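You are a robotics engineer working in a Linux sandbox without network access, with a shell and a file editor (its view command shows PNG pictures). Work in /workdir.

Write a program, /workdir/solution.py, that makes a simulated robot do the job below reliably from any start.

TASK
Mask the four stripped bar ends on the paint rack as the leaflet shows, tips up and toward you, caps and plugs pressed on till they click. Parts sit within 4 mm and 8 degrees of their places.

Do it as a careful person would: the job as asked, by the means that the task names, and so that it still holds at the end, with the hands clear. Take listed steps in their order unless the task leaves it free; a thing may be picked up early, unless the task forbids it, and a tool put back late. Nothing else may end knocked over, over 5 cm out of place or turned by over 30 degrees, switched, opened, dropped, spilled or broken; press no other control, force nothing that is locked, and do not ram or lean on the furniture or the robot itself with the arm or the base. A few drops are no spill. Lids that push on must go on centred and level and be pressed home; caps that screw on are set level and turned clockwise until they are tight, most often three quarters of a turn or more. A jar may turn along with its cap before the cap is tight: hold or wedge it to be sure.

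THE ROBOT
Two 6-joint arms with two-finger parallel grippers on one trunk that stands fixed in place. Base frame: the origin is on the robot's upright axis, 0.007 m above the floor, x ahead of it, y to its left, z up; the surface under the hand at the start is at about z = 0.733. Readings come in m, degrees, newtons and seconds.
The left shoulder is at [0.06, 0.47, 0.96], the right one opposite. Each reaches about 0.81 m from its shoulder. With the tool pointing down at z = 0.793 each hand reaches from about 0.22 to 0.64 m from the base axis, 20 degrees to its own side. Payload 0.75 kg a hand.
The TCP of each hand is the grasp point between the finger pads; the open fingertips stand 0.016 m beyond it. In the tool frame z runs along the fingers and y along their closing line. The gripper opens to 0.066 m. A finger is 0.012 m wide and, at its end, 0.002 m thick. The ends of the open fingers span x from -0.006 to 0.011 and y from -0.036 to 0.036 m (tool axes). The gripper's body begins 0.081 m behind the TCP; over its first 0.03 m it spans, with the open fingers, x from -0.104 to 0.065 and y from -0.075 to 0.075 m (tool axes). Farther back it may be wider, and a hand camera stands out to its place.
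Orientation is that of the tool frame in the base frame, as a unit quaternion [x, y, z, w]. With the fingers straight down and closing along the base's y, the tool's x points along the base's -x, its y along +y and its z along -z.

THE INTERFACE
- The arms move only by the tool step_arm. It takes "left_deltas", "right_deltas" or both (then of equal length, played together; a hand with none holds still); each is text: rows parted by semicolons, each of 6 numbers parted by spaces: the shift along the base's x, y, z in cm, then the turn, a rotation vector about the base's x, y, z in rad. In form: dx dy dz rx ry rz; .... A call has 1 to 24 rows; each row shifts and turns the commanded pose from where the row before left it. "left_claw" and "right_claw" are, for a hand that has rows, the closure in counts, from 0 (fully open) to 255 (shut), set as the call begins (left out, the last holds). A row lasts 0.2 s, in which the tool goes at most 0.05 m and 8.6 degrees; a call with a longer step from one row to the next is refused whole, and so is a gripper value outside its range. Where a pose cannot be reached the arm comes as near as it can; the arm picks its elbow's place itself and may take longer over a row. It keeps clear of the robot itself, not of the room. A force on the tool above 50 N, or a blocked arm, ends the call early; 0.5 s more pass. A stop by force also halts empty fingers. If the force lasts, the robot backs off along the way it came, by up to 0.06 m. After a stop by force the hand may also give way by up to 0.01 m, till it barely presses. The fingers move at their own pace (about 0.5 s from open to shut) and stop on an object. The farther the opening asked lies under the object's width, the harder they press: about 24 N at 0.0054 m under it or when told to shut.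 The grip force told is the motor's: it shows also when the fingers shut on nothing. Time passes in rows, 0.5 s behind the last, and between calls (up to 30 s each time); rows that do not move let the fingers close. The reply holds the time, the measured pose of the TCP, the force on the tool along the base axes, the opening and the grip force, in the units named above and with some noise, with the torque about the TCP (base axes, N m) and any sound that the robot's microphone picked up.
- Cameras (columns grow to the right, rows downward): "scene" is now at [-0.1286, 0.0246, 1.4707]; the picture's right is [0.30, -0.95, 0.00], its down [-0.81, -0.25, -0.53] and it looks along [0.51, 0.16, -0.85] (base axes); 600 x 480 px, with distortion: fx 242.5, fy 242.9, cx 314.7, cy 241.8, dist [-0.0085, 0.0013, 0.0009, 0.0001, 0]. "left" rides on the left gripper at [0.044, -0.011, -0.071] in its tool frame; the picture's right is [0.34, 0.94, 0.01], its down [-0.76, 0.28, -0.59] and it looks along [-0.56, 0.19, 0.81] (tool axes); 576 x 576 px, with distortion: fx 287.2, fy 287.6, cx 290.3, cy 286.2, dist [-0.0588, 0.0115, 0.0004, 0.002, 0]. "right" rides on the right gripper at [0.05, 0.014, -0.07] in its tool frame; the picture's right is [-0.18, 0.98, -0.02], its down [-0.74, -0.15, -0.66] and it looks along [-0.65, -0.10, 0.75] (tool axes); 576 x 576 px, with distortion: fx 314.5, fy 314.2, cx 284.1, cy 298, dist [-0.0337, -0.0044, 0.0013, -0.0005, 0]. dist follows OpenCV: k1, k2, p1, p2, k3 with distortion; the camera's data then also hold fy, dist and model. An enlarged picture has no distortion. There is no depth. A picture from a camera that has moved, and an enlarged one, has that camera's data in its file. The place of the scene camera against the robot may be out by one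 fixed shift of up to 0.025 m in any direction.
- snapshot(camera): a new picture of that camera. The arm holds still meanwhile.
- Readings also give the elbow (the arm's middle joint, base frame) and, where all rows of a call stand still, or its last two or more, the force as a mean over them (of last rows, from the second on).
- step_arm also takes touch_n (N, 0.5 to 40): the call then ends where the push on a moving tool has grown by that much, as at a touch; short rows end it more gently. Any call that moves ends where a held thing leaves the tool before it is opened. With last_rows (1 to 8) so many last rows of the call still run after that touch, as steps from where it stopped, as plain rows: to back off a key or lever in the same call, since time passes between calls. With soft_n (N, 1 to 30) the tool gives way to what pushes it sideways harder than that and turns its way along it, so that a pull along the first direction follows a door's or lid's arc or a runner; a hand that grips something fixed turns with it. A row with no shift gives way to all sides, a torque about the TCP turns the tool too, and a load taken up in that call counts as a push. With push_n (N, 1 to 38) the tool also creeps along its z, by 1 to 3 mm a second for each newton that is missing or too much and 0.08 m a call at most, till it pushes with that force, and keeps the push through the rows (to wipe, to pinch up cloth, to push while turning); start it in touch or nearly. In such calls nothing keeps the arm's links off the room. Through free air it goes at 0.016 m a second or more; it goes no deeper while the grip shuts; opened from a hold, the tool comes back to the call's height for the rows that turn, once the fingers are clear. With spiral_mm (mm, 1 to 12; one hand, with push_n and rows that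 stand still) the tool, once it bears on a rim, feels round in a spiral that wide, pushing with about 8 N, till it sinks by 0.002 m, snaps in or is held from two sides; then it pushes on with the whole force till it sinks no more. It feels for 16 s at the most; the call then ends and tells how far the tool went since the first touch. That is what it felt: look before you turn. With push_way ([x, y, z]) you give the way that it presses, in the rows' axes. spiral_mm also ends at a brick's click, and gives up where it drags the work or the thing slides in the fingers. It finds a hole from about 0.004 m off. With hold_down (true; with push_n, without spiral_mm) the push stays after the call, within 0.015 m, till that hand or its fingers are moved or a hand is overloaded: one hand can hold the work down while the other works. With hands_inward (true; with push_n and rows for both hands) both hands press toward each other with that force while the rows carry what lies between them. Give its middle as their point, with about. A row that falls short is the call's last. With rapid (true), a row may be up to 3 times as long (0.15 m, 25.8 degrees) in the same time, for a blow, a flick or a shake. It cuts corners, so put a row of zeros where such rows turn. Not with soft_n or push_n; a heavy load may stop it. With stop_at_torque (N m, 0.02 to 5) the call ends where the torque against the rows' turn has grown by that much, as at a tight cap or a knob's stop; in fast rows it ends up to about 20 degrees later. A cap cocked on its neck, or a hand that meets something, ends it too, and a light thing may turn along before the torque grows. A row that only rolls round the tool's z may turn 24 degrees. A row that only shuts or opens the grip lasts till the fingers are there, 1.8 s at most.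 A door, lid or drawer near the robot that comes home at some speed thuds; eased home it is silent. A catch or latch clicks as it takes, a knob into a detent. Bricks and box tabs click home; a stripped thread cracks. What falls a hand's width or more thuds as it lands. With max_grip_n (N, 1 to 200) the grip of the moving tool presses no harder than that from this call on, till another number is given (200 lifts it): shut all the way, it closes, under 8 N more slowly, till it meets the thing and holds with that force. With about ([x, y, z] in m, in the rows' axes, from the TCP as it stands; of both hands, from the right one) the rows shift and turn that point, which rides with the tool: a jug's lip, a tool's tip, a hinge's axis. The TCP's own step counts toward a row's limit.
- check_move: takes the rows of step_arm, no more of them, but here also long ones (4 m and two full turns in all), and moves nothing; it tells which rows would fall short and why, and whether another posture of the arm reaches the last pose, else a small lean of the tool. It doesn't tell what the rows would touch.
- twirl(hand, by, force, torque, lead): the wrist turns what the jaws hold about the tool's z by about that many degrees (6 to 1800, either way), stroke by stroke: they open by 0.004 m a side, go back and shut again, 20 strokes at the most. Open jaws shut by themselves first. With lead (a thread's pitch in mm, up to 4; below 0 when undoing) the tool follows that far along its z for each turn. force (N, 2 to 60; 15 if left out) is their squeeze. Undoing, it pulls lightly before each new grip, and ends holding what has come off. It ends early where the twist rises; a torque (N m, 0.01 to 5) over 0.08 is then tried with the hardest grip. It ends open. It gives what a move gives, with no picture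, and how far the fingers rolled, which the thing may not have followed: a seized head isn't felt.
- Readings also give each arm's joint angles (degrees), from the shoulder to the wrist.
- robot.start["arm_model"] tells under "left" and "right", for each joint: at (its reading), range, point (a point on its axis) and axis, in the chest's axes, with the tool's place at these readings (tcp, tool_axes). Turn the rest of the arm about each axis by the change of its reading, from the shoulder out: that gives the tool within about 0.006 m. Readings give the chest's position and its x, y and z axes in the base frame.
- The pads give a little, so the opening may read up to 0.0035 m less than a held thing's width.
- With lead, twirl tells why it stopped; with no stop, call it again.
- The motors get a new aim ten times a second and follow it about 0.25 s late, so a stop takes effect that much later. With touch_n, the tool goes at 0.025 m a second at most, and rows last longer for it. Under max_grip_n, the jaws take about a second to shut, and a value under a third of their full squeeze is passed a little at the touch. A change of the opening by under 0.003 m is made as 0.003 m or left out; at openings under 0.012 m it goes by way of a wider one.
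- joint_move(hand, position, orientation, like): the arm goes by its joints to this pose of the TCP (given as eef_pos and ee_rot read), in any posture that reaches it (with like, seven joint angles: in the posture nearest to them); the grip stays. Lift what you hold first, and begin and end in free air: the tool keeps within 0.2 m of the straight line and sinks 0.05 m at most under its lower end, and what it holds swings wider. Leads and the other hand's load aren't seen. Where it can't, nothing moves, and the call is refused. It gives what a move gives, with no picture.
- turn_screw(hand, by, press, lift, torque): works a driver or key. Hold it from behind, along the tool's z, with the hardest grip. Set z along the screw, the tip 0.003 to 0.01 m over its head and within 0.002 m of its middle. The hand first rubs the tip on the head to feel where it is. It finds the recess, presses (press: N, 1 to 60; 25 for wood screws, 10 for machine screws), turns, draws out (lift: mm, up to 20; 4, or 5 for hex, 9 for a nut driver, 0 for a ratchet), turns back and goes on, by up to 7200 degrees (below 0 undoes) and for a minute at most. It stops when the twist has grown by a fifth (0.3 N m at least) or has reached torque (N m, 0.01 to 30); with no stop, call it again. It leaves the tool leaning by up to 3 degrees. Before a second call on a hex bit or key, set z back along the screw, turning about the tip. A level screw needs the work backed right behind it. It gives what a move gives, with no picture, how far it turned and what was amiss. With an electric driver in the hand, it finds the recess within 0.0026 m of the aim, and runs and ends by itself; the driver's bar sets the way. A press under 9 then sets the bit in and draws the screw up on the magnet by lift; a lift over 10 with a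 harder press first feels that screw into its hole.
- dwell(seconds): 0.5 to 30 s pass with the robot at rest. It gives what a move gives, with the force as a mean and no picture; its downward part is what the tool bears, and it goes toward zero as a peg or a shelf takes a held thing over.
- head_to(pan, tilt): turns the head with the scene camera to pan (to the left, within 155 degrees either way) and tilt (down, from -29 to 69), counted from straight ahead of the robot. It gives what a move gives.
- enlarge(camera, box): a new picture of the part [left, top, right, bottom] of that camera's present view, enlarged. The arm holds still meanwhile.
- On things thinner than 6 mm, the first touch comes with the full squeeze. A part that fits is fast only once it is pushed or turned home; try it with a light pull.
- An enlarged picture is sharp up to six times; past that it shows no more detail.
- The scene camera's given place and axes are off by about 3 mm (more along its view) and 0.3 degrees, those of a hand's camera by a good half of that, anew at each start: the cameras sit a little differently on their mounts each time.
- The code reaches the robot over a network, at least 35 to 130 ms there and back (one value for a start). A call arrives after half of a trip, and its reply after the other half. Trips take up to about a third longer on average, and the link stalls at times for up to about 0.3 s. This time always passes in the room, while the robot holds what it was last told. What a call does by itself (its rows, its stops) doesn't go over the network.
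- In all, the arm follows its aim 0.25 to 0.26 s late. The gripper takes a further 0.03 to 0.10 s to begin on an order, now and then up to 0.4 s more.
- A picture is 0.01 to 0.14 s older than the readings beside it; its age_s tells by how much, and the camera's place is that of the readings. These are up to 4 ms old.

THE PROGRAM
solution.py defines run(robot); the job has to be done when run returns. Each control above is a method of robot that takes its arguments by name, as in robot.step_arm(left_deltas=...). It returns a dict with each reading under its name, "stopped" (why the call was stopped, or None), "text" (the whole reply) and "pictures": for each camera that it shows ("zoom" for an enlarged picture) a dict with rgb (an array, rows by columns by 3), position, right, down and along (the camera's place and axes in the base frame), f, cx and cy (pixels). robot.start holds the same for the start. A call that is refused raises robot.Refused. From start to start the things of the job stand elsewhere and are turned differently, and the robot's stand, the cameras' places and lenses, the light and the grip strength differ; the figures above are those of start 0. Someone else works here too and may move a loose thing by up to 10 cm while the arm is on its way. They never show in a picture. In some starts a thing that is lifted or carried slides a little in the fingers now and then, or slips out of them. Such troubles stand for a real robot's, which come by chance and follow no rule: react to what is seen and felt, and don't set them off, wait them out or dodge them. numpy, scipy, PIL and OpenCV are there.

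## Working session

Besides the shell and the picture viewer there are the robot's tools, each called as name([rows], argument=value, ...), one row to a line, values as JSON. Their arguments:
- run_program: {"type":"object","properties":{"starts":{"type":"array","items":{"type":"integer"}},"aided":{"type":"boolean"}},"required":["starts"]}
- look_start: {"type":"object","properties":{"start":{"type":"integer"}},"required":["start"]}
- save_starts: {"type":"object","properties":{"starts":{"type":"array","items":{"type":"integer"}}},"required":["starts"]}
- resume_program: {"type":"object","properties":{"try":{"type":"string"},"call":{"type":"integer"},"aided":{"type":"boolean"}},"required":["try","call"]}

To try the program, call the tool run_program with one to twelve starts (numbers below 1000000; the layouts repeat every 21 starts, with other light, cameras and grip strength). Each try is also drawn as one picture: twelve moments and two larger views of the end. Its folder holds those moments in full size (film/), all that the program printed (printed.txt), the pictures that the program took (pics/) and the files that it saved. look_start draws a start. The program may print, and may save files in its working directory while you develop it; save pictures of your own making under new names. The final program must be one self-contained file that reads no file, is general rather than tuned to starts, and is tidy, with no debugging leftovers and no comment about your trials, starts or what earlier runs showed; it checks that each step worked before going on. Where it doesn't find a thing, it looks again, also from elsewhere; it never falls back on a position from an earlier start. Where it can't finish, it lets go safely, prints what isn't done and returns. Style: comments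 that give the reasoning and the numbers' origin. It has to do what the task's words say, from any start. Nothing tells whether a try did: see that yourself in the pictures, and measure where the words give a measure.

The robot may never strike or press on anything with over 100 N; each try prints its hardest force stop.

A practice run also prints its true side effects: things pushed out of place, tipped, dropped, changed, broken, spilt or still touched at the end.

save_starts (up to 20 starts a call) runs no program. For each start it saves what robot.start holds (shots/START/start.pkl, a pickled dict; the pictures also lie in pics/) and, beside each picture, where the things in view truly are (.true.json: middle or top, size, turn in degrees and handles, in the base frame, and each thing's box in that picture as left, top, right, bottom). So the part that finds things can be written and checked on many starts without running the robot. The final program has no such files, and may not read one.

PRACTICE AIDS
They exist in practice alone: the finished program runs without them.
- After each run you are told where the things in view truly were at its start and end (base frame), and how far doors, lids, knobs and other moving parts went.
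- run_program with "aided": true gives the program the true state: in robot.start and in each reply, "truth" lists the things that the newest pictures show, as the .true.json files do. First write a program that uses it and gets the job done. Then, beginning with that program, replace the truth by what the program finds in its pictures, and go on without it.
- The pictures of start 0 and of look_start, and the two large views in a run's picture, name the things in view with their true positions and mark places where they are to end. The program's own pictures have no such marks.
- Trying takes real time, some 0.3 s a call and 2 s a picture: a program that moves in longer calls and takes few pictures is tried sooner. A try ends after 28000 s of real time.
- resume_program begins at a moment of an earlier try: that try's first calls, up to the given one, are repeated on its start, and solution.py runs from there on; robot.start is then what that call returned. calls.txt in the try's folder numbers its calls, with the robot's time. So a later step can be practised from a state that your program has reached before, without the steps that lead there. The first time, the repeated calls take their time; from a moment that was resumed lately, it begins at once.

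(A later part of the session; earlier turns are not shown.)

```bash
cd /workdir && ls && wc -l src/*.py && ls tools dev runs | head -120 && cat tmp/cases.txt
```

```text
data
dev
pics
runs
shots
solution.py
src
start0
tmp
tools
   118 src/a_base.py
   160 src/b_shape.py
    81 src/c_robot.py
   185 src/d_picture.py
   385 src/e_world.py
   328 src/f_search.py
   520 src/g_plan.py
   233 src/h_arm.py
   621 src/i_job.py
  2631 total
dev:
ctl.py
expA.py
expB.py
expC.py
faults.py
kin.py
trace.py

runs:
003_start0
004_start21
005_start0
005_start1
005_start2
005_start3
005_start4
005_start5
005_start6
005_start7
005_start8
005_start9
006_start4
006_start7
007_start4
008_start4
009_start4
010_start3
010_start4
011_start3
012_start3
013_start3
014_start3
015_start3
018_start10
018_start11
018_start12
018_start13
018_start14
018_start15
018_start16
018_start17
018_start18
018_start19
019_start12
019_start3
020_start0
020_start1
020_start2
020_start4
020_start5
020_start6
020_start7
020_start8
021_start10
021_start11
021_start13
021_start14
021_start15
021_start16
021_start17
021_start9
022_start14
023_start14
024_start14
025_start207
025_start208
025_start210
025_start211
025_start212
025_start213
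025_start214
025_start222
026_start214
027_start300
027_start301
027_start302
027_start304
027_start309
027_start310
mock0
mock10
mock12
mock3
mock7
mock9

tools:
boxfit.py
brief.py
build.py
bypitch.py
calls.py
cross.py
droptest.py
ed.py
errfit.py
first.py
gaps.py
jointfit.py
last.py
lib.py
log.sh
mock.py
mont.py
plantest.py
plugs.py
rect.py
rep.py
replay.py
sfm.py
shapefit.py
slides.py
snap.py
stock.py
util.py
why.py
worlds.py
300:217 300:453 300:497 301:97 302:47 302:67 302:415 302:424 304:133 304:240 304:260 304:330 304:419 309:106 309:176 309:192 309:353 309:581 309:805 310:77 310:247 310:424 310:512 310:852 
```

```bash
cd /workdir && cat src/f_search.py
```

```text
# ---------------------------------------------------------------- finding things

# Hue (degrees) and saturation ranges of the parts' tops, wide enough for the cameras' colour casts.
# Shape tells the parts apart; colour only rules out look-alikes such as the painted bar ends.
COLOURS = {"collar": ((150, 215), (.25, 1)), "cap": ((-5, 36), (.45, 1)), "plug": ((37, 70), (.45, 1)),
           "spindle": ((8, 55), (.15, .65)), "bar": ((-60, 300), (0, .3))}
# The circles on top of an upright part: their height and radii, and a radius with plain colour (mm).
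TOP_CIRCLES = {"collar": (8.5, (16, 11.5), 14), "cap": (14, (15.5,), 7), "plug": (25.5, (10.3,), 5),
               "spindle": (69, (9.8,), 4), "bar": (RING_HEIGHT, (16, 11), 13.5)}
# Which way is down in a part's own frame when it lies on its side: the faces of its convex hull.
ON_SIDE = {"spindle": [(1, 0, .08)], "collar": [], "cap": [EX], "plug": [EX],
           "bar": [(.075, .993, -.089), (.075, -.993, -.089)]}


def has_colour(kind, rgb, slack=0):
    """Which of these colours (... x 3) a part of that kind may have. Its shaded sides need a slack of 1."""
    hue, saturation, value = cv2.cvtColor(np.float32(rgb).reshape(-1, 1, 3) / 255, cv2.COLOR_RGB2HSV)[:, 0].T
    hue = (hue + 60) % 360 - 60
    (hue_low, hue_high), (low, high) = COLOURS[kind] + slack * np.array([[-7, 7], [-.12, .18]])
    return ((hue >= hue_low) & (hue <= hue_high) & (saturation >= low) & (saturation <= high)
            & (value > (.18 if kind == "bar" else 0)))


def shows_colour(picture, thing, pose):
    """Whether the picture has a part's colour where it would show at this pose."""
    points = thing.shape.skin[::7]
    points = apply(pose, points[~thing.shape.hides(inverse(pose)[:3, 3], points)])
    pixels = picture.project(points[picture.shows(points, thing)])
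    return len(pixels) > 0 and has_colour(thing.kind, sample(picture.smooth, pixels), slack=1).mean() > .45


def is_double(picture, kind, pose):
    """Whether what shows at this pose is mostly a known part of the same kind."""
    behind = 3 * apply(pose, SHAPES[kind].skin[::7])
    return any(isinstance(owner, Thing) and owner.kind == kind and hides(behind).mean() > .55
               for owner, _, _, hides in picture.covers)


def standing(kind, place, yaw=0.0):
    """The pose of a thing that stands upright at that place."""
    if kind == "bar":  # its ring is taller than its tube, so it tips forward a little
        return frame(place + .3 * MM * EZ, rot(EZ * yaw) @ rot(EY * 1.1 * DEG))
    return frame(place, rot(EZ * yaw))


def lying(world, kind, place, down, yaw_step):
    """The poses, at all yaws, of a part that rests on that place with `down` (own frame) downward."""
    tip = rot(unit(np.cross(down, -EZ) + 1e-9 * EY) * angle_between(np.array(down), -EZ))
    skin = world.skin(SHAPES[kind], frame(R=tip))
    centred = frame(-np.r_[skin[:, :2].mean(0), skin[:, 2].min()], tip)
    yaws = np.arange(0, 360, yaw_step) if kind == "bar" or abs(tip[2, 2]) < .999 else [0]
    return [frame(place, rot(EZ * yaw * DEG)) @ centred for yaw in yaws]


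class TopView:
    """A picture laid out on the table's plane, a pixel per mm; rows follow x and columns y."""
    CORNER, SIZE = np.array([.16, -.64]), (680, 1280)  # all that the arms can reach

    def __init__(self, world, picture):
        self.world, self.picture, self.level = world, picture, world.table
        camera = world.camera(picture)[0]
        self.eye, back = camera[:3, 3], inverse(camera)
        lens = np.r_[np.c_[np.eye(2) * picture.f, picture.centre], [EZ]]
        plane = lens @ np.c_[back[:3, 1] * MM, back[:3, 0] * MM, apply(back, np.r_[self.CORNER, self.level])]
        self.rgb, self.covered = (
            cv2.warpPerspective(image, plane, self.SIZE[::-1], flags=cv2.INTER_LINEAR | cv2.WARP_INVERSE_MAP)
            for image in (picture.rgb, picture.rgb.any(2).astype(np.uint8)))
        rows, columns = np.ogrid[:self.SIZE[0], :self.SIZE[1]]
        behind = plane[2, 0] * columns + plane[2, 1] * rows + plane[2, 2] < .02
        self.rgb[behind] = self.covered[behind] = 0
        self.field = edge_field(self.rgb)

    def magnification(self, height):
        return (self.eye[2] - self.level) / (self.eye[2] - self.level - height)

    def foot(self, column, row, height):
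        """The place on the table under a point of that height which shows at this pixel."""
        shown = self.CORNER + np.array([row, column]) * MM
        return np.r_[self.eye[:2] + (shown - self.eye[:2]) / self.magnification(height), self.level]

    def pixels(self, points):
        shown = self.eye[:2] + (points[:, :2] - self.eye[:2]) * self.magnification(points[:, 2:] - self.level)
        return (shown - self.CORNER)[:, ::-1] / MM

    def share(self, bare, points):
        """The share of these points that show against what was bare."""
        return sample(bare, self.pixels(points) * len(bare) / self.SIZE[0]).mean()

    def circles(self, kind):
        """Places where the top of an upright part of that kind seems to be, likeliest first."""
        height, radii, plain = TOP_CIRCLES[kind]
        height *= self.world.scale * MM
        size = self.world.scale * self.magnification(height)
        v, u = np.mgrid[-24:25, -24:25]
        ring = sum(np.exp(-(np.hypot(u, v) - radius * size) ** 2 / 1.5) for radius in radii)
        scores = sum(cv2.filter2D(channel, -1, wave(2 * np.arctan2(v, u)) * ring / ring.sum())
                     for channel, wave in zip(self.field, (np.cos, np.sin)))
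        angle = np.arange(16) * np.pi / 8
        dimmest = .8 * np.median(self.rgb[self.covered > 0][::50]) if kind == "bar" else 0
        places = []
        for _, column, row in peaks(scores, .3, 4):
            colour = np.median(sample(self.rgb, [column, row] + plain * size * np.c_[np.cos(angle), np.sin(angle)]), 0)
            if has_colour(kind, colour)[0] and colour.min() >= dimmest:
                places.append(self.foot(column, row, height))
        return places

    def boards(self, half_x, half_y, height, yaws):
        """Places and yaws at which a board's top face (sizes in mm) seems to be, likeliest first."""
        height *= self.world.scale * MM
        half_x, half_y = (round(half * self.world.scale * self.magnification(height) / 2) for half in (half_x, half_y))
        cos, sin = edge_field(cv2.resize(self.rgb, None, fx=.5, fy=.5, interpolation=cv2.INTER_AREA))
        found = []
        for yaw in yaws:
            turn = cv2.getRotationMatrix2D((cos.shape[1] / 2, cos.shape[0] / 2), yaw / DEG, 1)
            upright = cv2.warpAffine(np.float32(cos * np.cos(2 * yaw) - sin * np.sin(2 * yaw)), turn,
                                     cos.shape[::-1], flags=cv2.INTER_LINEAR | cv2.WARP_INVERSE_MAP)
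            ends = cv2.dilate(cv2.blur(upright, (1, 2 * half_x + 1)), np.ones((1, 2)))
            sides = cv2.dilate(cv2.blur(-upright, (2 * half_y + 1, 1)), np.ones((2, 1)))
            edges = np.array([np.roll(ends, half_y, 1), np.roll(ends, -half_y, 1),
                              np.roll(sides, half_x, 0), np.roll(sides, -half_x, 0)])
            for score, column, row in peaks(edges.mean(0) + edges.min(0), .5, 10)[:3]:
                found.append((score, self.foot(*(2 * turn @ [column, row, 1] - .5), height), yaw))
        return [entry[1:] for entry in sorted(found, key=lambda entry: -entry[0])]

    def strays(self, kind, bare):
        """Places where something of that kind's colour shows on what was bare, likeliest first."""
        explained = np.zeros(self.SIZE, np.uint8)
        for thing in self.world.known():
            pose = self.world.pose(thing)
            points = thing.shape.skin if thing.kind in ORDER else thing.shape.edges[:, :3]
            for pixel in self.pixels(apply(pose, points * self.world.scale)).clip(-9999, 9999):
                cv2.circle(explained, (int(pixel[0]), int(pixel[1])), 5, 1, -1)
        coloured = cv2.dilate(np.uint8(has_colour(kind, self.rgb, slack=.5).reshape(self.SIZE)), np.ones((5, 5)))
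        open_ground = cv2.resize(bare, self.SIZE[::-1]) & cv2.erode(self.covered, np.ones((9, 9))) & (1 - explained)
        scores = cv2.GaussianBlur(np.hypot(*self.field) ** 2 * coloured * open_ground, (0, 0), 12)
        return [self.foot(column, row, 12 * MM) for _, column, row in peaks(scores, .03, 20)]


def clearance(world, points):
    """How high these points are over the table and the boards."""
    gap = points[:, 2].min() - world.table
    for board in world.known("rack") + world.known("holder"):
        local, size = apply(inverse(world.pose(board)), points), np.array(BOARDS[board.kind]) * world.scale * MM
        gap = (local[(abs(local[:, :2]) < size[:2] - 2.5 * MM).all(1), 2] - size[2]).min(initial=gap)
    return gap


def adopt(world, picture, thing, sighting, height=None):
    """Enter a thing where its line of sight has it that high over the table, or else at rest on something."""
    pose, eye = world.from_picture(picture, sighting.pose), world.camera(picture)[0][:3, 3]
    upright = thing.kind in BOARDS or pose[2, 2] > np.cos(10 * DEG)
    if upright:
        pose = standing(thing.kind, pose[:3, 3], heading(pose[:3, 0]))
    skin, ray = world.skin(thing.shape, pose), (pose[:3, 3] - eye) / (pose[2, 3] - eye[2])
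    if height is None:
        lift = min(world.table - skin[:, 2].min() + steps(0, 18, .4) * MM,
                   key=lambda lift: abs(clearance(world, skin + ray * lift)) + .1 * abs(lift))
    else:
        lift = world.table + height - pose[2, 3]
    # Its size in the picture tells its height to about 7 mm. What shows far higher is caught on other things.
    caught = not upright and lift < -16 * MM
    world.put_on_table(thing, pose if caught else shifted(pose, ray * lift), lies_flat=upright)
    world.loosen(thing.slot, spread(7 * caught, 0))
    thing.known = bool(world.absorb(picture, {thing: sighting}))
    if thing.known:
        world.add_cover(picture, thing)


def search_freedom(world, pose):
    """How far a fit may stray from a rough pose: mostly along the view, while the scale is vague."""
    freedom = spread(2, 2)
    freedom[:3, :3] += np.outer(pose[:3, 3], pose[:3, 3]) * (.04 if len(world.known()) < 3 else .006) ** 2
    return freedom


def is_taken(world, place):
    return any(np.linalg.norm(world.pose(thing)[:3, 3] - place) < .015 for thing in world.known() if thing.kind in ORDER)


def find_at(world, picture, kind, places, floor, height=None):
    """Enter the missing parts of a kind at those of the places where one shows best."""
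    found = []
    for place in places:
        if not is_taken(world, place):
            yaws = np.arange(0, 360, 3) * DEG if kind == "bar" else [0]
            poses = [world.to_picture(picture, standing(kind, place, yaw)) for yaw in yaws]
            sighting = picture.best_fit(SHAPES[kind], poses, 3 * MM, search_freedom(world, poses[0]))
            if sighting and sighting.quality > floor:
                found.append((sighting, place))
    for sighting, place in sorted(found, key=lambda entry: -entry[0].quality):
        if world.missing(kind) and not is_taken(world, place) and not is_double(picture, kind, sighting.pose):
            adopt(world, picture, world.missing(kind)[0], sighting, height)


def find_upright(world, picture, floor=.52):
    """Search a picture for the boards and upright parts whose places aren't known.

    A part's true outline fits with a quality of 0.55 to 0.9, a wrong one with up to about 0.5.
    """
    for kind in ("cap", "collar", "spindle", "bar"):
        if world.missing(kind):
            find_at(world, picture, kind, TopView(world, picture).circles(kind)[:12 if kind == "bar" else 50], floor)
    if not world.rack.known:  # it faces the robot
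        boards = TopView(world, picture).boards(*BOARDS["rack"], np.arange(-36, 37, 1.2) * DEG)
        find_board(world, picture, world.rack, [standing("rack", *board) for board in boards[:12]])
    holes = np.outer([-1.5, -.5, .5, 1.5], EY * PLUG_PITCH * world.scale * MM)
    if not world.holder.known:  # it is under a row of plugs, or at any angle under a last one
        tops = TopView(world, picture).circles("plug")[:10]
        rows = [(a, heading(b - a) + np.pi / 2) for a, b in combinations(tops, 2)
                if abs(np.linalg.norm(b - a) / (PLUG_PITCH * world.scale * MM) - [1, 2, 3]).min() < .12]
        rows = rows or product(tops[:2], np.arange(0, 180, 2) * DEG)
        find_board(world, picture, world.holder, [standing("holder", *row) @ frame(hole) for row in rows for hole in holes])
    if world.holder.known and world.missing("plug"):
        height = HOLE_FLOOR * world.scale * MM
        find_at(world, picture, "plug", apply(world.pose(world.holder), holes + EZ * height), floor, height)


def find_board(world, picture, thing, poses):
    poses = [world.to_picture(picture, pose) for pose in poses]
    sighting = poses and picture.best_fit(thing.shape, poses, 3 * MM, search_freedom(world, poses[0]), tries=5)
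    if sighting and sighting.quality > .4:
        adopt(world, picture, thing, sighting, 0)


def polished(picture, thing, sighting):
    """A fit reaches only 2 mm far. So try turns and distances round it, till nothing better turns up."""
    turns = [rot(np.multiply(turn, DEG)) for turn in product((-13, 0, 13), (-13, 0, 13), (-4, 0, 4))]
    while True:
        middle = apply(sighting.pose, thing.shape.skin.mean(0))
        poses = [frame(middle * distance, turn) @ frame(-middle) @ sighting.pose for turn in turns for distance in (.97, 1, 1.03)]
        better = picture.best_fit(thing.shape, poses, 4 * MM, spread(8, 8), thing, tries=6)
        if not better or better.merit < 1.02 * sighting.merit:
            return sighting
        sighting = better


def find_fallen(world, picture, thing, bare, floor):
    """Search a picture for a part that lies on any of its faces or leans on something."""
    kind, view = thing.kind, TopView(world, picture)
    if kind == "bar":
        leaning_ways = [rot(EX * roll * DEG) @ [slope, 0, -1] for roll in range(-120, 121, 30) for slope in (-.3, 0, .3, .6)]
    else:
        leaning_ways = [rot(EY * tilt * DEG) @ -EZ for tilt in range(15, 91 if kind == "collar" else 180, 15)]
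    reach, places, sightings = np.ptp(thing.shape.skin, axis=0).max() / 3 + 10 * MM, view.strays(kind, bare), []
    for downs, count in (([-EZ, *ON_SIDE[kind]] + [EZ] * (kind not in ("collar", "bar")), 6), (leaning_ways, 2)):
        for place in places[:count]:
            poses = [pose for down in downs for pose in lying(world, kind, place, down, 12 if reach < .03 else 6)]
            sighting = world.sight(picture, thing, poses, reach, spread(8, 8), .4)
            if sighting and view.share(bare, world.skin(thing.shape, world.from_picture(picture, sighting.pose))) > .6:
                sightings.append(sighting)
        if any(sighting.quality > (.75 if kind == "bar" else .62) for sighting in sightings):
            break
    sightings.sort(key=lambda sighting: -sighting.merit)
    if kind == "bar":
        sightings = [polished(picture, thing, sighting) for sighting in sightings[:3]]
    best = max(sightings, key=lambda sighting: sighting.merit, default=None)
    if best and best.quality > floor:
        adopt(world, picture, thing, best)


def find_on_seat(world, picture, thing, number, swing=6):
    """Look for a part anywhere along a seat or cocked at its mouth, a bar end swung by up to so many degrees."""
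    kind = thing.kind
    seat, travel = world.seat(kind, number), TRAVEL[kind] * world.scale * MM
    offsets = [frame(EZ * proud) for proud in steps(0, travel, 3 * MM)]
    offsets += [frame(EZ * (travel - depth * MM), rot(rot(EZ * way * DEG) @ EY * tilt * DEG))
                for depth, tilt in ((7, 8), (3, 8), (5, 16), (2, 16), (2, 25), (0, 34))
                for way in ((0,) if kind == "bar" else range(0, 360, 45 if tilt < 20 else 20))]
    poses = [seat @ frame(R=rot(EZ * yaw * DEG)) @ offset
             for yaw in (steps(-swing, swing, 4) if kind == "bar" else (0,)) for offset in offsets]
    sighting = world.sight(picture, thing, poses, 3 * MM, floor=.38 if thing.known else .45)
    if sighting:
        seen = inverse(seat) @ world.from_picture(picture, sighting.pose)
        straight = seat @ frame(EZ * (inverse(seat) @ poses[sighting.choice])[2, 3], rot(EZ * heading(seen[:3, 0])))
        world.put_on_seat(thing, number, poses[sighting.choice] if seen[2, 2] < np.cos(6 * DEG) else straight)
    thing.known = bool(sighting and world.absorb(picture, {thing: sighting}))
    # A bar end's height shows less well than the others', and its cap will press it home.
    thing.home = thing.known and world.proud(thing) < (4.5 if kind == "bar" else 2.8) * MM
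    for other in world.known():
        if thing.home and kind in ("bar", "cap") and other.kind in ("collar", "bar") and other.seat == number:
            other.home = True
    return thing.known


def find_swung(world, picture, thing, swing, floor=.45):
    """Look for a mounted bar end, or its plug, that may have swung by up to so many degrees."""
    pivot, yaws = world.seat("bar", thing.seat), steps(-swing, swing, 2.5) * DEG
    poses = [pivot @ frame(R=rot(EZ * yaw)) @ inverse(pivot) @ world.pose(thing) for yaw in yaws]
    sighting = world.sight(picture, thing, poses, 4 * MM, floor=floor)
    if not sighting:
        return False
    world.swing(thing.seat, yaws[sighting.choice])
    world.jostle(thing.seat)
    found = bool(world.absorb(picture, {thing: sighting}))
    world.prepare(picture)
    return found


def find_missing(world, picture, bare, floor):
    """Search a picture for all whose place isn't known: on the open seats, upright, and fallen."""
    for kind, number in product(ORDER, range(4)):
        base = world.seat_on(kind, number)[0]
        if world.missing(kind) and base and base.known and not world.mounted(kind, number):
            find_on_seat(world, picture, world.missing(kind)[0], number, 40)
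    world.prepare(picture)
    find_upright(world, picture, max(floor, .52))
    for kind in ORDER:
        for thing in world.missing(kind):
            find_fallen(world, picture, thing, bare, floor)


def stitched(tiles):
    """One picture's data from enlarged parts of the same view."""
    f = tiles[0]["f"]
    corners = np.array([(np.array(corner) - (tile["cx"], tile["cy"])) * f / tile["f"]
                        for tile in tiles for corner in ((0, 0), np.shape(tile["rgb"])[1::-1])])
    centre, size = -corners.min(0), tuple(int(n) for n in np.ptp(corners, axis=0))
    rgb = np.zeros(size[::-1] + (3,), np.uint8)
    for tile in tiles:
        zoom = f / tile["f"]
        place = np.c_[np.eye(2) * zoom, centre - zoom * np.array([tile["cx"], tile["cy"]])]
        source = np.ascontiguousarray(tile["rgb"], np.uint8)
        core = np.pad(np.ones(np.subtract(source.shape[:2], 6), np.uint8), 3)
        inner = cv2.warpAffine(core, place, size, flags=cv2.INTER_NEAREST) > 0
        rgb[inner] = cv2.warpAffine(source, place, size, flags=cv2.INTER_CUBIC)[inner]
    return dict(tiles[0], rgb=rgb, cx=centre[0], cy=centre[1])
```

```bash
cd /workdir && cat src/i_job.py
```

```text
# ---------------------------------------------------------------- the job

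# How far under its width the grip is told to close on each kind, in mm. 3 mm gives about 6 N,
# which leaves the thin cap round; 8 mm gives the full force.
SQUEEZE = {"spindle": 8, "collar": 3.8, "bar": 8, "cap": 3, "plug": 8}
PATIENCE = {"spindle": 4, "collar": 2, "bar": 4, "cap": 2, "plug": 1}  # how often a stall is met with more force


def leaning(side, x, y, z, azimuth=0, lean=0):
    """A tool pose given for the right arm (m, degrees), mirrored for the left one."""
    mirror = -1 if side == "left" else 1
    return frame([x, mirror * y, z], rot(EZ * mirror * azimuth * DEG) @ rot(EY * (180 - lean) * DEG))


def same_spin(kind, pose, like):
    """A part's pose with the spin of `like`, if the part is round."""
    return pose if kind == "bar" else spun(pose, like)


class Job:
    def __init__(self, robot):
        self.robot = robot
        self.world = World(robot.start)
        self.arms = {side: Arm(robot, self.world, side) for side in SIDES}
        self.wide = self.clutter = self.schedule = None
        self.tries = Counter()  # goes at mending each mounted part
        self.setbacks = 0       # mishaps since a part last went on
        self.snap_force = {}    # what each cap has clicked at

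    # ---- getting about

    def travel(self, arm, tool, opening=None):
        """Take a hand, with what it holds, over everything to a pose in free air."""
        world, goal = self.world, arm.joints_for(tool, 0)
        if self.clutter is None:  # nothing is known yet, but the hands start well over the table
            return arm.follow(eased([arm.q] + joint_line(arm.q, goal))[1:])
        hand = [finger_points(opening or arm.opening), body_points(world, arm.side)]
        hand += [world.skin(thing.shape, inverse(arm.tool) @ world.pose(thing))[::7]
                 for thing in world.known() if thing.hand == arm.side]
        room = Room(world, self.clutter)
        for _ in range(3):
            with suppress(FellShort):  # this can happen where the wrist is straight; from there it goes on well
                return arm.follow(route(room, arm.side, arm.q, goal, np.vstack(hand)), opening=opening)
        raise Mishap("the %s arm doesn't get there" % arm.side)

    def park(self, *sides):
        """Over its own shoulder's line a hand is out of the scene camera's view and the other's way."""
        for side in sides:
            tool = leaning(side, .3, -.45, self.world.table + .31)
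            if np.linalg.norm(self.arms[side].tool[:3, 3] - tool[:3, 3]) > .04:
                self.travel(self.arms[side], tool)

    # ---- looking

    def overview(self):
        """The whole work area from the scene camera, put together from six enlarged parts."""
        self.park(*SIDES)
        corners = np.array([(x, y, self.world.table) for x in (.2, .84) for y in (-.56, .56)])
        pixels = self.wide.project(apply(inverse(self.wide.told), corners))
        low, high = np.maximum(pixels.min(0), 0), np.minimum(pixels.max(0), self.wide.size)
        tile = self.wide.size * ((high - low) / (2.85, 1.9) / self.wide.size).max()
        boxes = [np.r_[u, v, u + tile[0], v + tile[1]] for v in (low[1], high[1] - tile[1])
                 for u in np.linspace(low[0], high[0] - tile[0], 3)]
        picture = Picture("scene", stitched([
            self.robot.enlarge(camera="scene", box=[int(edge) for edge in box])["pictures"]["zoom"] for box in boxes]))
        self.world.prepare(picture)
        return picture

    def get_to_know(self):
        """Find the things, then learn where the hands truly are."""
        world = self.world
        self.park(*SIDES)
        self.robot.head_to(pan=(0, 9, -9)[self.setbacks % 3], tilt=50)
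        self.wide = Picture("scene", self.robot.snapshot(camera="scene")["pictures"]["scene"])
        picture = self.overview()
        find_upright(world, picture)
        if len(world.known()) < len(world.things) / 2:
            raise Mishap("most of the parts don't show")
        self.clutter = Clutter(world, picture)
        for arm in self.arms.values():
            self.calibrate(arm)
        if len(world.known()) < len(world.things):
            # A part that wasn't found is one of the patches of clutter that are under 5 cm wide.
            picture = self.take_stock(cv2.morphologyEx(self.clutter.bare, cv2.MORPH_CLOSE, np.ones((13, 13))))
        self.clutter = Clutter(world, picture)
        self.schedule = Schedule(world, self.clutter)

    def viewpoints(self, side):
        """Tool poses in free air from which a hand's camera looks over the table."""
        room = Room(self.world, self.clutter)
        grid = product((.28, .36, .44, .52), (-.42, -.3, -.18, -.06, .06), self.world.table + np.array([.17, .25]),
                       (-60, 10, 80, 140), (0, 22))
        tools = [leaning(side, *entry) for entry in grid]
        return [tool for tool in tools
                if posture_cost(arm_joints(side, tool)) < 1.5 and room.hand_cost(side, tool, WIDEST, -.03 * EZ) < .1]

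    def calibrate(self, arm):
        """Learn an arm's joint offsets from the four views that tell the most."""
        world, useful = self.world, 0
        views = [(tool, world.preview(arm.side, arm_joints(arm.side, tool))) for tool in self.viewpoints(arm.side)]
        for _ in range(10):
            # A bearing is good to about 2 mrad.
            gains = [np.linalg.slogdet(np.eye(len(H)) + H @ world.P @ H.T / .002 ** 2)[1] * (len(H) >= 8) for _, H in views]
            self.travel(arm, views.pop(np.argmax(gains))[0])
            useful += len(world.observe(arm.picture(), world.known(), at_least=3)) >= 3
            if useful == 4:
                return self.park(arm.side)
        raise Mishap("the %s hand's camera doesn't show the parts" % arm.side)

    def look(self, arm, *bodies, but=()):
        """Look closely at some (kind, pose) and learn from what shows; returns the picture and the sightings."""
        picture = arm.picture(np.vstack([self.world.skin(SHAPES[kind], pose)[::10] for kind, pose in bodies]))
        return picture, self.world.observe(picture, [thing for thing in self.world.known() if thing not in but])

    def sees(self, arm, thing):
        """Look closely at a part; returns whether it shows about where it was."""
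        self.world.loosen(thing.slot, spread([.7, .7, 0], [0, 0, .5]))
        return thing in self.look(arm, (thing.kind, self.world.pose(thing)))[1]

    def look_at_held(self, arm, thing, *bodies, but=()):
        """See how a part sits in the fingers, where it may have slid or swung."""
        world = self.world
        held = inverse(arm.tool) @ world.pose(thing)
        to_origin = lever(held[:3, 3] - PAD)
        world.loosen(thing.slot, to_origin @ spread([.6, .1, .6], [.4, 1.2, .4]) @ to_origin.T)
        picture, seen = self.look(arm, (thing.kind, world.pose(thing)), *bodies, but=[thing, *but])
        poses = [arm.tool @ frame(PAD + EZ * slid * MM, rot(EY * swing * DEG)) @ frame(-PAD) @ held
                 for slid in (-4, 0, 4) for swing in range(-44, 45, 4)]
        near = world.match(picture, [thing]).get(thing)
        wide = world.sight(picture, thing, poses, 8 * MM, floor=.36)
        if wide and (not near or wide.merit > 1.2 * near.merit):
            world.put_in_hand(thing, arm.side, inverse(arm.tool) @ world.from_picture(picture, wide.pose), spread(3, 4))
            near = wide
        if not near or not world.absorb(picture, {thing: near}):
            raise Mishap("the %s doesn't show in the hand" % thing.kind)
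        return picture

    def look_at_seat(self, arm, thing, number):
        """See a held part and its seat in one picture; returns the seat."""
        world, kind = self.world, thing.kind
        bars = [world.mounted("bar", number)] if kind == "plug" else []
        picture = self.look_at_held(arm, thing, (kind, world.seat(kind, number) @ frame(EZ * TRAVEL[kind] * MM / 3)), but=bars)
        if not all(find_swung(world, picture, bar, 10) for bar in bars):
            raise Mishap("a bar end's mouth doesn't show where it was")
        return world.seat(kind, number)

    def inspect(self, arm, thing):
        """Look whether a part that was left on its seat is all the way on."""
        world, kind, number = self.world, thing.kind, thing.seat
        bars = [world.mounted("bar", number)] if kind == "plug" else []
        world.jostle(number)
        seat = world.seat(kind, number)
        picture, _ = self.look(arm, (kind, seat), (kind, seat @ frame(EZ * TRAVEL[kind] * MM)), but=[thing, *bars])
        if bars and find_swung(world, picture, thing, 20):
            world.observe(picture, bars)
        if not find_on_seat(world, picture, thing, number):
            raise Mishap("the %s doesn't show on its seat" % kind)

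    def look_at_swing(self, arm, thing):
        """See how far a mounted bar end, or its plug, has swung round."""
        world = self.world
        bar, plug = (world.mounted(kind, thing.seat) for kind in ("bar", "plug"))
        picture, _ = self.look(arm, (thing.kind, world.pose(thing)), but=[bar, plug])
        # From above, the bare tube mirrors the table, and its edges are faint.
        if not (plug and find_swung(world, picture, plug, 20) or find_swung(world, picture, bar, 20, floor=.3)):
            raise Mishap("a mounted %s doesn't show where it was" % thing.kind)

    def take_stock(self, bare=None):
        """Look over the whole table for what has moved or gone missing; returns the picture."""
        world, bare = self.world, self.clutter.bare if bare is None else bare
        picture = self.overview()
        for bar in world.known("bar"):
            if bar.seat is not None and not find_swung(world, picture, bar, 30):
                find_swung(world, picture, bar, 180)
        seen = world.observe(picture, world.known())
        for thing in world.known()[::-1]:
            if thing is not world.rack and thing not in seen and not world.is_covered(thing) and world.in_view(picture, thing):
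                world.lose(thing)
        world.prepare(picture)
        find_missing(world, picture, bare, .6)
        self.search_by_hand(bare)
        return picture

    def search_by_hand(self, bare):
        """What the scene camera can't see may show to a hand, most likely near where it last was.

        Each view takes in what the others left out, and makes do with a poorer fit.
        """
        world = self.world
        lost = [thing.last_place for thing in world.things if not thing.known]
        if not lost:
            return
        ground = np.array(list(product(np.arange(.22, .75, .03), np.arange(-.5, .51, .03), [world.table])))
        views, unseen = [], 1 + 30 * np.exp(-cKDTree(lost).query(ground[:, :2])[0] / .07)
        for side in SIDES:
            for tool in self.viewpoints(side):
                camera = tool @ world.mounts[side]
                places, steep = apply(inverse(camera), ground), unit(camera[:3, 3] - ground)[:, 2]
                views.append((side, tool, (abs(places[:, :2]).max(1) < .85 * places[:, 2]) * (steep > .6) * steep))
        for floor in np.linspace(.58, .5, 10):
            side, tool, shown = views.pop(np.argmax([view[2] @ unseen for view in views]))
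            unseen *= 1 - .8 * shown
            self.park(*set(SIDES) - {side})
            self.travel(self.arms[side], tool, WIDEST)
            picture = self.arms[side].picture()
            world.observe(picture, world.known())
            find_missing(world, picture, bare, floor)
            if len(world.known()) == len(world.things):
                return
        raise Mishap("a %s is nowhere to be seen" % next(thing.kind for thing in world.things if not thing.known))

    # ---- handling

    def approach(self, arm, thing, carry, way=None):
        """Hover over a part and look at it; returns the exact tool pose for the carry and the way back from it."""
        world, tool = self.world, carry.start @ inverse(carry.held)
        way = way_up(tool) if way is None else way
        self.park(*set(SIDES) - {arm.side})
        arm.parted = carry.opening
        self.travel(arm, shifted(tool, way), arm.parted)
        if thing.seat is not None and thing.kind in ("bar", "plug"):
            self.look_at_swing(arm, thing)
        elif thing.seat is not None:
            if world.is_cocked(thing, 5) and thing.kind == "cap" or not self.sees(arm, thing):
                self.inspect(arm, thing)
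        else:
            if not self.sees(arm, thing):
                world.lose(thing)
            if not thing.known or np.linalg.norm((world.pose(thing) - carry.start)[:3, 3]) > 6 * MM:
                raise Mishap("the %s isn't where it was" % thing.kind)
        return same_spin(thing.kind, world.pose(thing), carry.start) @ inverse(carry.held), way

    def descend(self, arm, tool, way):
        if arm.correction(shifted(tool, way), PAD, unit(way), 3 * MM, .02)[0] > 1:
            arm.line(shifted(tool, .8 * way))
        arm.line(shifted(tool, unit(way) * MM), 8 * MM)
        if not arm.settle(tool, across=1 * MM, along=1 * MM):
            arm.back_off(shifted(tool, way))
            raise Mishap("the fingers met something on their way down")

    def let_go(self, arm, way):
        arm.relax()
        arm.grip(arm.parted)
        arm.line(shifted(arm.tool, way))

    def pick(self, arm, thing, carry):
        world, kind = self.world, thing.kind
        width = WIDTH[kind] * world.scale * MM
        tool, way = self.approach(arm, thing, carry)
        self.descend(arm, tool, way)
        arm.grip(width - SQUEEZE[kind] * MM, gently=kind == "cap")
        if not (arm.holds and -4.5 * MM < arm.opening - width < 2 * MM):  # the pads give by up to 3.5 mm
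            self.let_go(arm, way)
            raise Mishap("the fingers missed the %s" % kind)
        held = inverse(arm.tool) @ tool @ carry.held
        turn = rot(EY * twist_between(carry.held, held)[4])
        slid = (apply(held @ inverse(carry.held), PAD) - PAD) * [1, 0, 1]
        held = frame(PAD + slid, turn) @ frame(-PAD) @ carry.held
        to_origin = lever(held[:3, 3] - PAD)
        world.put_in_hand(thing, arm.side, held, to_origin @ spread([.5, .4, .5], [1, 1.5, 1]) @ to_origin.T)
        arm.line(shifted(arm.tool, way))
        self.look_at_held(arm, thing)

    def aim(self, arm, thing, pose):
        """The tool pose that puts the held part at this pose, and the part's origin in the tool."""
        now = self.world.pose(thing)
        held = inverse(arm.tool) @ now
        return same_spin(thing.kind, pose, now) @ inverse(held), held[:3, 3]

    def bring(self, arm, thing, carry, way):
        """Carry the held part to that far short of the carry's end."""
        held = same_spin(thing.kind, inverse(arm.tool) @ self.world.pose(thing), carry.held)
        self.travel(arm, shifted(carry.end @ inverse(held), way))

    def set_down(self, arm, thing, carry):
< truncated lines 277-320 >
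... home; returns whether it has entered.

        Steps are short till it is past the chamfers. Each time it stalls it is wiggled, under 1.5 N more.
        """
        stalls, before, step = 0, np.inf, 0
        while True:
            left = (apply(arm.tool, point) - apply(home, point)) @ axis
            entered = left < travel - min(5 * MM, .6 * (travel - end))
            stalled = before - left < .25 * step
            stalls += stalled
            if left < end + .9 * MM or stalls > patience + entered:
                return entered
            before, step = left, min(left - end, 7 * MM if entered else 3.5 * MM)
            q = arm.correction(shifted(home, axis * (left - step)), point, axis, (1.2 if entered else .6) * MM, .7 * MM)[1]
            arm.follow(arm.wiggle(q, point) if stalled else [q], strain=arm.pushing(-axis * 1.5 * stalls, point))

    def push_in(self, arm, home, point, axis):
        """Push a held plug that has entered its tube on till it clicks.

        A push along its axis would bear the tip down, and the bar end's ring would prise the cap off.
        So the tip is raised by 3.5 mm, to the middle of its play, and pushed nearly level.
        """
        world, home = self.world, shifted(home, EZ * 3.5 * MM)
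        snaps = world.snaps[world.at_pin]
        self.slide(arm, home, point, axis, TRAVEL["plug"] * world.scale * MM, MM, 0)
        if world.snaps[world.at_pin] == snaps:
            arm.bear_on(arm.correction(home, point, axis, MM, MM)[1], -unit(axis * [1, 1, .4]), point,
                        (1.5, 3, 4.5, 6, 8, 10, 12, 15, 18))

    def slide_on(self, arm, thing, number, home, point, axis):
        """Slide a part that is lined up onto its seat; returns whether it is on.

        A part that catches on the rim turns in the fingers, or pushes a bar end aside, while the
        hand goes on as if all were well. So unless it clicks, a picture has to show it entered.
        """
        world, kind, snaps = self.world, thing.kind, self.world.snaps[number]
        travel, end = TRAVEL[kind] * world.scale * MM, let_go_at(world, kind)
        halt = {"bar": travel - 9 * MM, "plug": travel - 4 * MM}.get(kind, end)
        if not self.slide(arm, home, point, axis, travel, halt, PATIENCE[kind]):
            return False
        if kind == "plug" and world.snaps[number] == snaps:
            self.push_in(arm, home, point, axis)
        if world.snaps[number] > snaps:
            return True
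        world.jostle(number)
        seat = self.look_at_seat(arm, thing, number)
        place = (inverse(seat) @ world.pose(thing))[:3, 3]
        if np.hypot(*place[:2]) > 3.5 * MM or travel - place[2] < .4 * (travel - halt) - MM * (kind == "collar"):
            return False
        home, point = self.aim(arm, thing, seat)
        if kind == "bar":
            self.slide(arm, home, point, axis, travel, end, PATIENCE[kind])
        if kind == "collar":  # let go more than about 1.3 mm off centre, it cocks and hangs
            arm.settle(shifted(home, axis * end), point, axis, .6 * MM, 1.3 * MM, tries=10)
        return True

    def mount(self, arm, thing, carry, number):
        world, kind = self.world, thing.kind
        way = way_off(world, kind, carry.end)
        self.bring(arm, thing, carry, way)
        world.at_pin = number
        for _ in range(5):
            there, home, point, axis = self.line_up(arm, thing, number)
            try:
                if there and self.slide_on(arm, thing, number, home, point, axis):
                    break
            except Mishap:
                if not arm.holds:
                    self.let_go(arm, way)
                    raise
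            arm.relax()
            arm.back_off(shifted(home, way - axis * 8 * MM))
            world.jostle(number)
        else:
            raise Mishap("the %s doesn't go on" % kind)
        world.put_on_seat(thing, number, spun(world.seat(kind, number), world.pose(thing)))
        self.let_go(arm, way - axis * let_go_at(world, kind))
        self.inspect(arm, thing)

    def get_at(self, thing, carry, way=None):
        """Hover over a mounted part; returns the arm, its exact tool pose at the part, and the way back."""
        if not carry.side:
            raise Mishap("no hand can get at a mounted %s" % thing.kind)
        arm, self.world.at_pin = self.arms[carry.side], thing.seat
        return arm, *self.approach(arm, thing, carry, way)

    def take_hold(self, thing, squeeze, way=None):
        """Close the fingers on a mounted part, to so many mm under its width; returns what get_at does."""
        planner, room = self.schedule.planners[thing.kind], self.schedule.room([thing])
        arm, tool, way = self.get_at(thing, planner.carry(planner.stations(room, self.world.pose(thing), way)), way)
        self.descend(arm, tool, way)
        arm.grip((WIDTH[thing.kind] * self.world.scale - squeeze) * MM, gently=thing.kind == "bar")
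        return arm, tool, way

    def press(self, thing):
        """Press a cap or collar down with the fingertips. A grip would squash it.

        A collar that hangs is cocked, and only jams harder under an even push. It drops once its
        high side is brought down.
        """
        world, kind, number, tip = self.world, thing.kind, thing.seat, TIP_CORNERS[1]
        first, last, uphill = press_stroke(world, thing)
        planner, axis = Planner(world, kind, presses(kind, world.scale)), first[:3, 2]
        way = way_off(world, kind, first) - axis * (world.proud(thing) - 5 * MM)
        stations = planner.stations(self.schedule.room([thing]), shifted(last, axis * 2 * MM), way)
        for station in stations:
            station.favour(last[:3, 3], uphill)
        carry = planner.carry(stations)
        arm = self.get_at(thing, carry, way)[0]
        if kind == "cap" and self.tries[thing] == 1 and world.is_cocked(thing, 10):
            return  # this second view bears out that it has to be put on anew
        tool, goal = (spun(pose, carry.start) @ inverse(carry.held) for pose in press_stroke(world, thing)[:2])
        arm.line(shifted(tool, axis * 4 * MM), 8 * MM)
        if arm.settle(shifted(tool, axis * 2.5 * MM), tip, axis, (1.5 if kind == "cap" else .8) * MM, 2 * MM):
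            stroke = tool[:3, 3] - goal[:3, 3]
            self.slide(arm, goal, tip, unit(stroke), np.linalg.norm(stroke), 0, 3 if kind == "collar" else 0)
            if kind == "cap" and world.clicks_owed(number) > 0:
                self.snap_on(arm, thing, goal, axis)
        arm.relax()
        arm.line(shifted(goal, way))
        self.inspect(arm, thing)

    def snap_on(self, arm, cap, goal, axis):
        """Bear on a cap till it clicks. One that has clicked before won't need much more than it did then."""
        tip, snaps = TIP_CORNERS[1], self.world.snaps[cap.seat]
        forces = range(3, min(self.snap_force.get(cap, 27), 27) + 7, 3)
        force = arm.bear_on(arm.correction(goal, tip, axis, MM, MM)[1], -axis, tip, forces)
        if self.world.snaps[cap.seat] > snaps:
            self.snap_force[cap] = max(force, self.snap_force.get(cap, 12))

    def remount(self, thing):
        """Lift off a cap or collar that is too cocked to be pressed, and put it on anew; False if no hand can."""
        planner, room, number = self.schedule.planners[thing.kind], self.schedule.room([thing]), thing.seat
        carry = planner.carry(planner.stations(room, self.world.pose(thing)), planner.seat_stations(room, number))
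        if carry.side:
            self.pick(self.arms[carry.side], thing, carry)
            self.mount(self.arms[carry.side], thing, carry, number)
        return bool(carry.side)

    def reseat(self, thing):
        """Take a mounted spindle, bar end or plug again and guide it home."""
        world, kind, number = self.world, thing.kind, thing.seat
        axis = world.seat(kind, number)[:3, 2]
        arm, tool, way = self.take_hold(thing, 3 if kind == "bar" else SQUEEZE[kind], axis * .03 if kind == "plug" else None)
        pose, proud = world.pose(thing), max(world.proud(thing), 0)
        home = spun(world.seat(kind, number), pose) @ inverse(pose) @ tool
        arm.line(shifted(home, axis * proud), 4 * MM, strain=STILL)
        if kind == "plug":
            self.push_in(arm, home, PAD, axis)
        else:
            self.slide(arm, home, apply(inverse(tool), pose[:3, 3]), axis, proud, 0, PATIENCE[kind])
        self.let_go(arm, way)
        self.inspect(arm, thing)

    def square(self, bar):
        """Turn a mounted bar end square to the rack, between fingers that are too loose to lever it."""
        world = self.world
        arm, tool, way = self.take_hold(bar, -.5)
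        pose = world.pose(bar)
        world.swing(bar.seat, -world.skew(bar))
        goal = world.pose(bar) @ inverse(pose) @ tool
        arm.line(goal, 4 * MM)
        arm.settle(goal, PAD, world.pose(bar)[:3, 1], 2.5 * MM, .4 * MM, tries=4)
        self.let_go(arm, way)
        self.look_at_swing(arm, bar)

    # ---- the whole

    def needs_press(self, thing):
        """Whether a part is on its seat but not home. A cap that has popped may need it anew."""
        world, number = self.world, thing.seat
        if number is None or thing.kind not in CLICKING or not thing.home:
            return number is not None and not thing.home
        plugged = world.mounted("plug", number)
        suspect = thing.kind == "plug" or world.pops[number] or not plugged
        return suspect and world.clicks_owed(number) > 0 and self.tries[thing, world.pops[number]] < (2 if plugged else 4)

    def is_askew(self, thing, degrees):
        return thing.kind == "bar" and thing.seat is not None and abs(self.world.skew(thing)) > degrees * DEG

    def mend(self, thing, degrees):
        """Have another go at a mounted part that isn't home, or off square by over so many degrees.

        Returns False if it needs none, or has had enough of them.
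        """
        world, turns = self.world, self.tries[thing, "turns"]
        if self.needs_press(thing) and self.tries[thing] < 8:
            self.tries.update([thing, (thing, world.pops[thing.seat])])
            limit = 10 if thing.kind == "cap" else 15 if self.tries[thing] == 5 else 40
            if thing.kind not in PRESSED_TOP:
                self.reseat(thing)
            elif not (self.tries[thing] > (thing.kind == "cap") and world.is_cocked(thing, limit) and self.remount(thing)):
                self.press(thing)
        elif self.is_askew(thing, max(degrees, 1.5 + .6 * turns)) and turns < 8:
            self.tries[thing, "turns"] += 1
            self.square(thing)
        else:
            return False
        return True

    def move_next(self, kind):
        thing, carry, number = self.schedule.next_carry(kind)
        self.tries[thing, "moves"] += 1
        if self.tries[thing, "moves"] > 14:
            raise Mishap("a %s can't be brought to its place" % thing.kind)
        if not carry.side:
            carry = self.schedule.sweep(thing)
            return self.sweep(self.arms[carry.side], thing, carry)
        arm = self.arms[carry.side]
        try:
            self.pick(arm, thing, carry)
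            if number is None:
                self.set_down(arm, thing, carry)
            else:
                self.mount(arm, thing, carry, number)
                self.setbacks = 0
        except Mishap:
            self.schedule.planners[thing.kind].shun(carry)
            raise

    def next_step(self):
        """Do the first thing that is still to be done; False if there is none."""
        world = self.world
        for kind in ORDER:
            if any(self.mend(thing, 6) for thing in world.known(kind)):
                return True
            if world.open_seats(kind):
                self.move_next(kind)
                return True
            if kind != ORDER[-1] and not self.tries[kind]:  # each finished step is looked over once
                self.tries[kind] += 1
                self.take_stock()
                return True
        self.take_stock()
        # A bar end that is 1.5 degrees off square has its plug 3 mm out of place.
        return any(world.open_seats(kind) for kind in ORDER) or any(self.mend(thing, 1.5) for thing in world.known())

    def put_away(self, arm, thing):
        """Set a held part down on a free spot: upright if the hand can, else as it is held."""
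        world, kind, pose = self.world, thing.kind, self.world.pose(thing)
        ways = Ways((inverse(arm.tool) @ pose)[None], np.zeros(1), [arm.parted])
        planner, room = Planner(world, kind, ways, [arm.side]), self.schedule.room(done=ORDER)
        for poses in (upright_poses(kind), *halfway_poses(world, thing), lying(world, kind, EZ * 4 * MM, -pose[2, :3], 45)):
            carry = planner.to_table(room, poses)
            if carry.side:
                return self.set_down(arm, thing, carry)
        raise Mishap("there is no place to set the %s down" % kind)

    def free_hands(self):
        world = self.world
        for arm in self.arms.values():
            arm.relax()
            thing = world.held(arm.side)
            if thing and arm.holds:
                self.put_away(arm, thing)
            elif thing:
                world.lose(thing)
            elif arm.holds:  # it was broken off while it gripped a part in its place
                arm.grip(arm.parted)

    def undone(self):
        """What is still amiss, in words."""
        world = self.world
        faults = ["no %s on pin %d" % (kind, number + 1) for kind in ORDER for number in world.open_seats(kind)]
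        faults += ["the %s on pin %d is out of place" % (thing.kind, thing.seat + 1) for thing in world.known()
                   if thing.seat is not None and (not thing.home or self.is_askew(thing, 4))]
        return faults + ["a click is missing on pin %d" % (number + 1) for number in range(4) if world.clicks_owed(number) > 0]

    def work(self):
        """Go through the job. After each mishap, free the hands, see how things stand and go on from there."""
        for _ in range(40):
            try:
                if self.schedule:
                    self.free_hands()
                    self.take_stock()
                else:
                    self.get_to_know()
                while self.next_step():
                    pass
                return
            except (Mishap, self.robot.Refused) as mishap:
                print("Setback:", mishap)
                self.setbacks += 1
                if self.setbacks > 7:
                    return

    def finish(self):
        for _ in range(3):
            with suppress(Mishap, self.robot.Refused):
                self.free_hands()
                self.park(*SIDES)
                break
        faults = self.undone()
        print("Not done: " + "; ".join(faults) if faults else "All four bar ends are masked.")


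def run(robot):
    cv2.setNumThreads(1)
    job = Job(robot)
    try:
        job.work()
    finally:
        job.finish()
```

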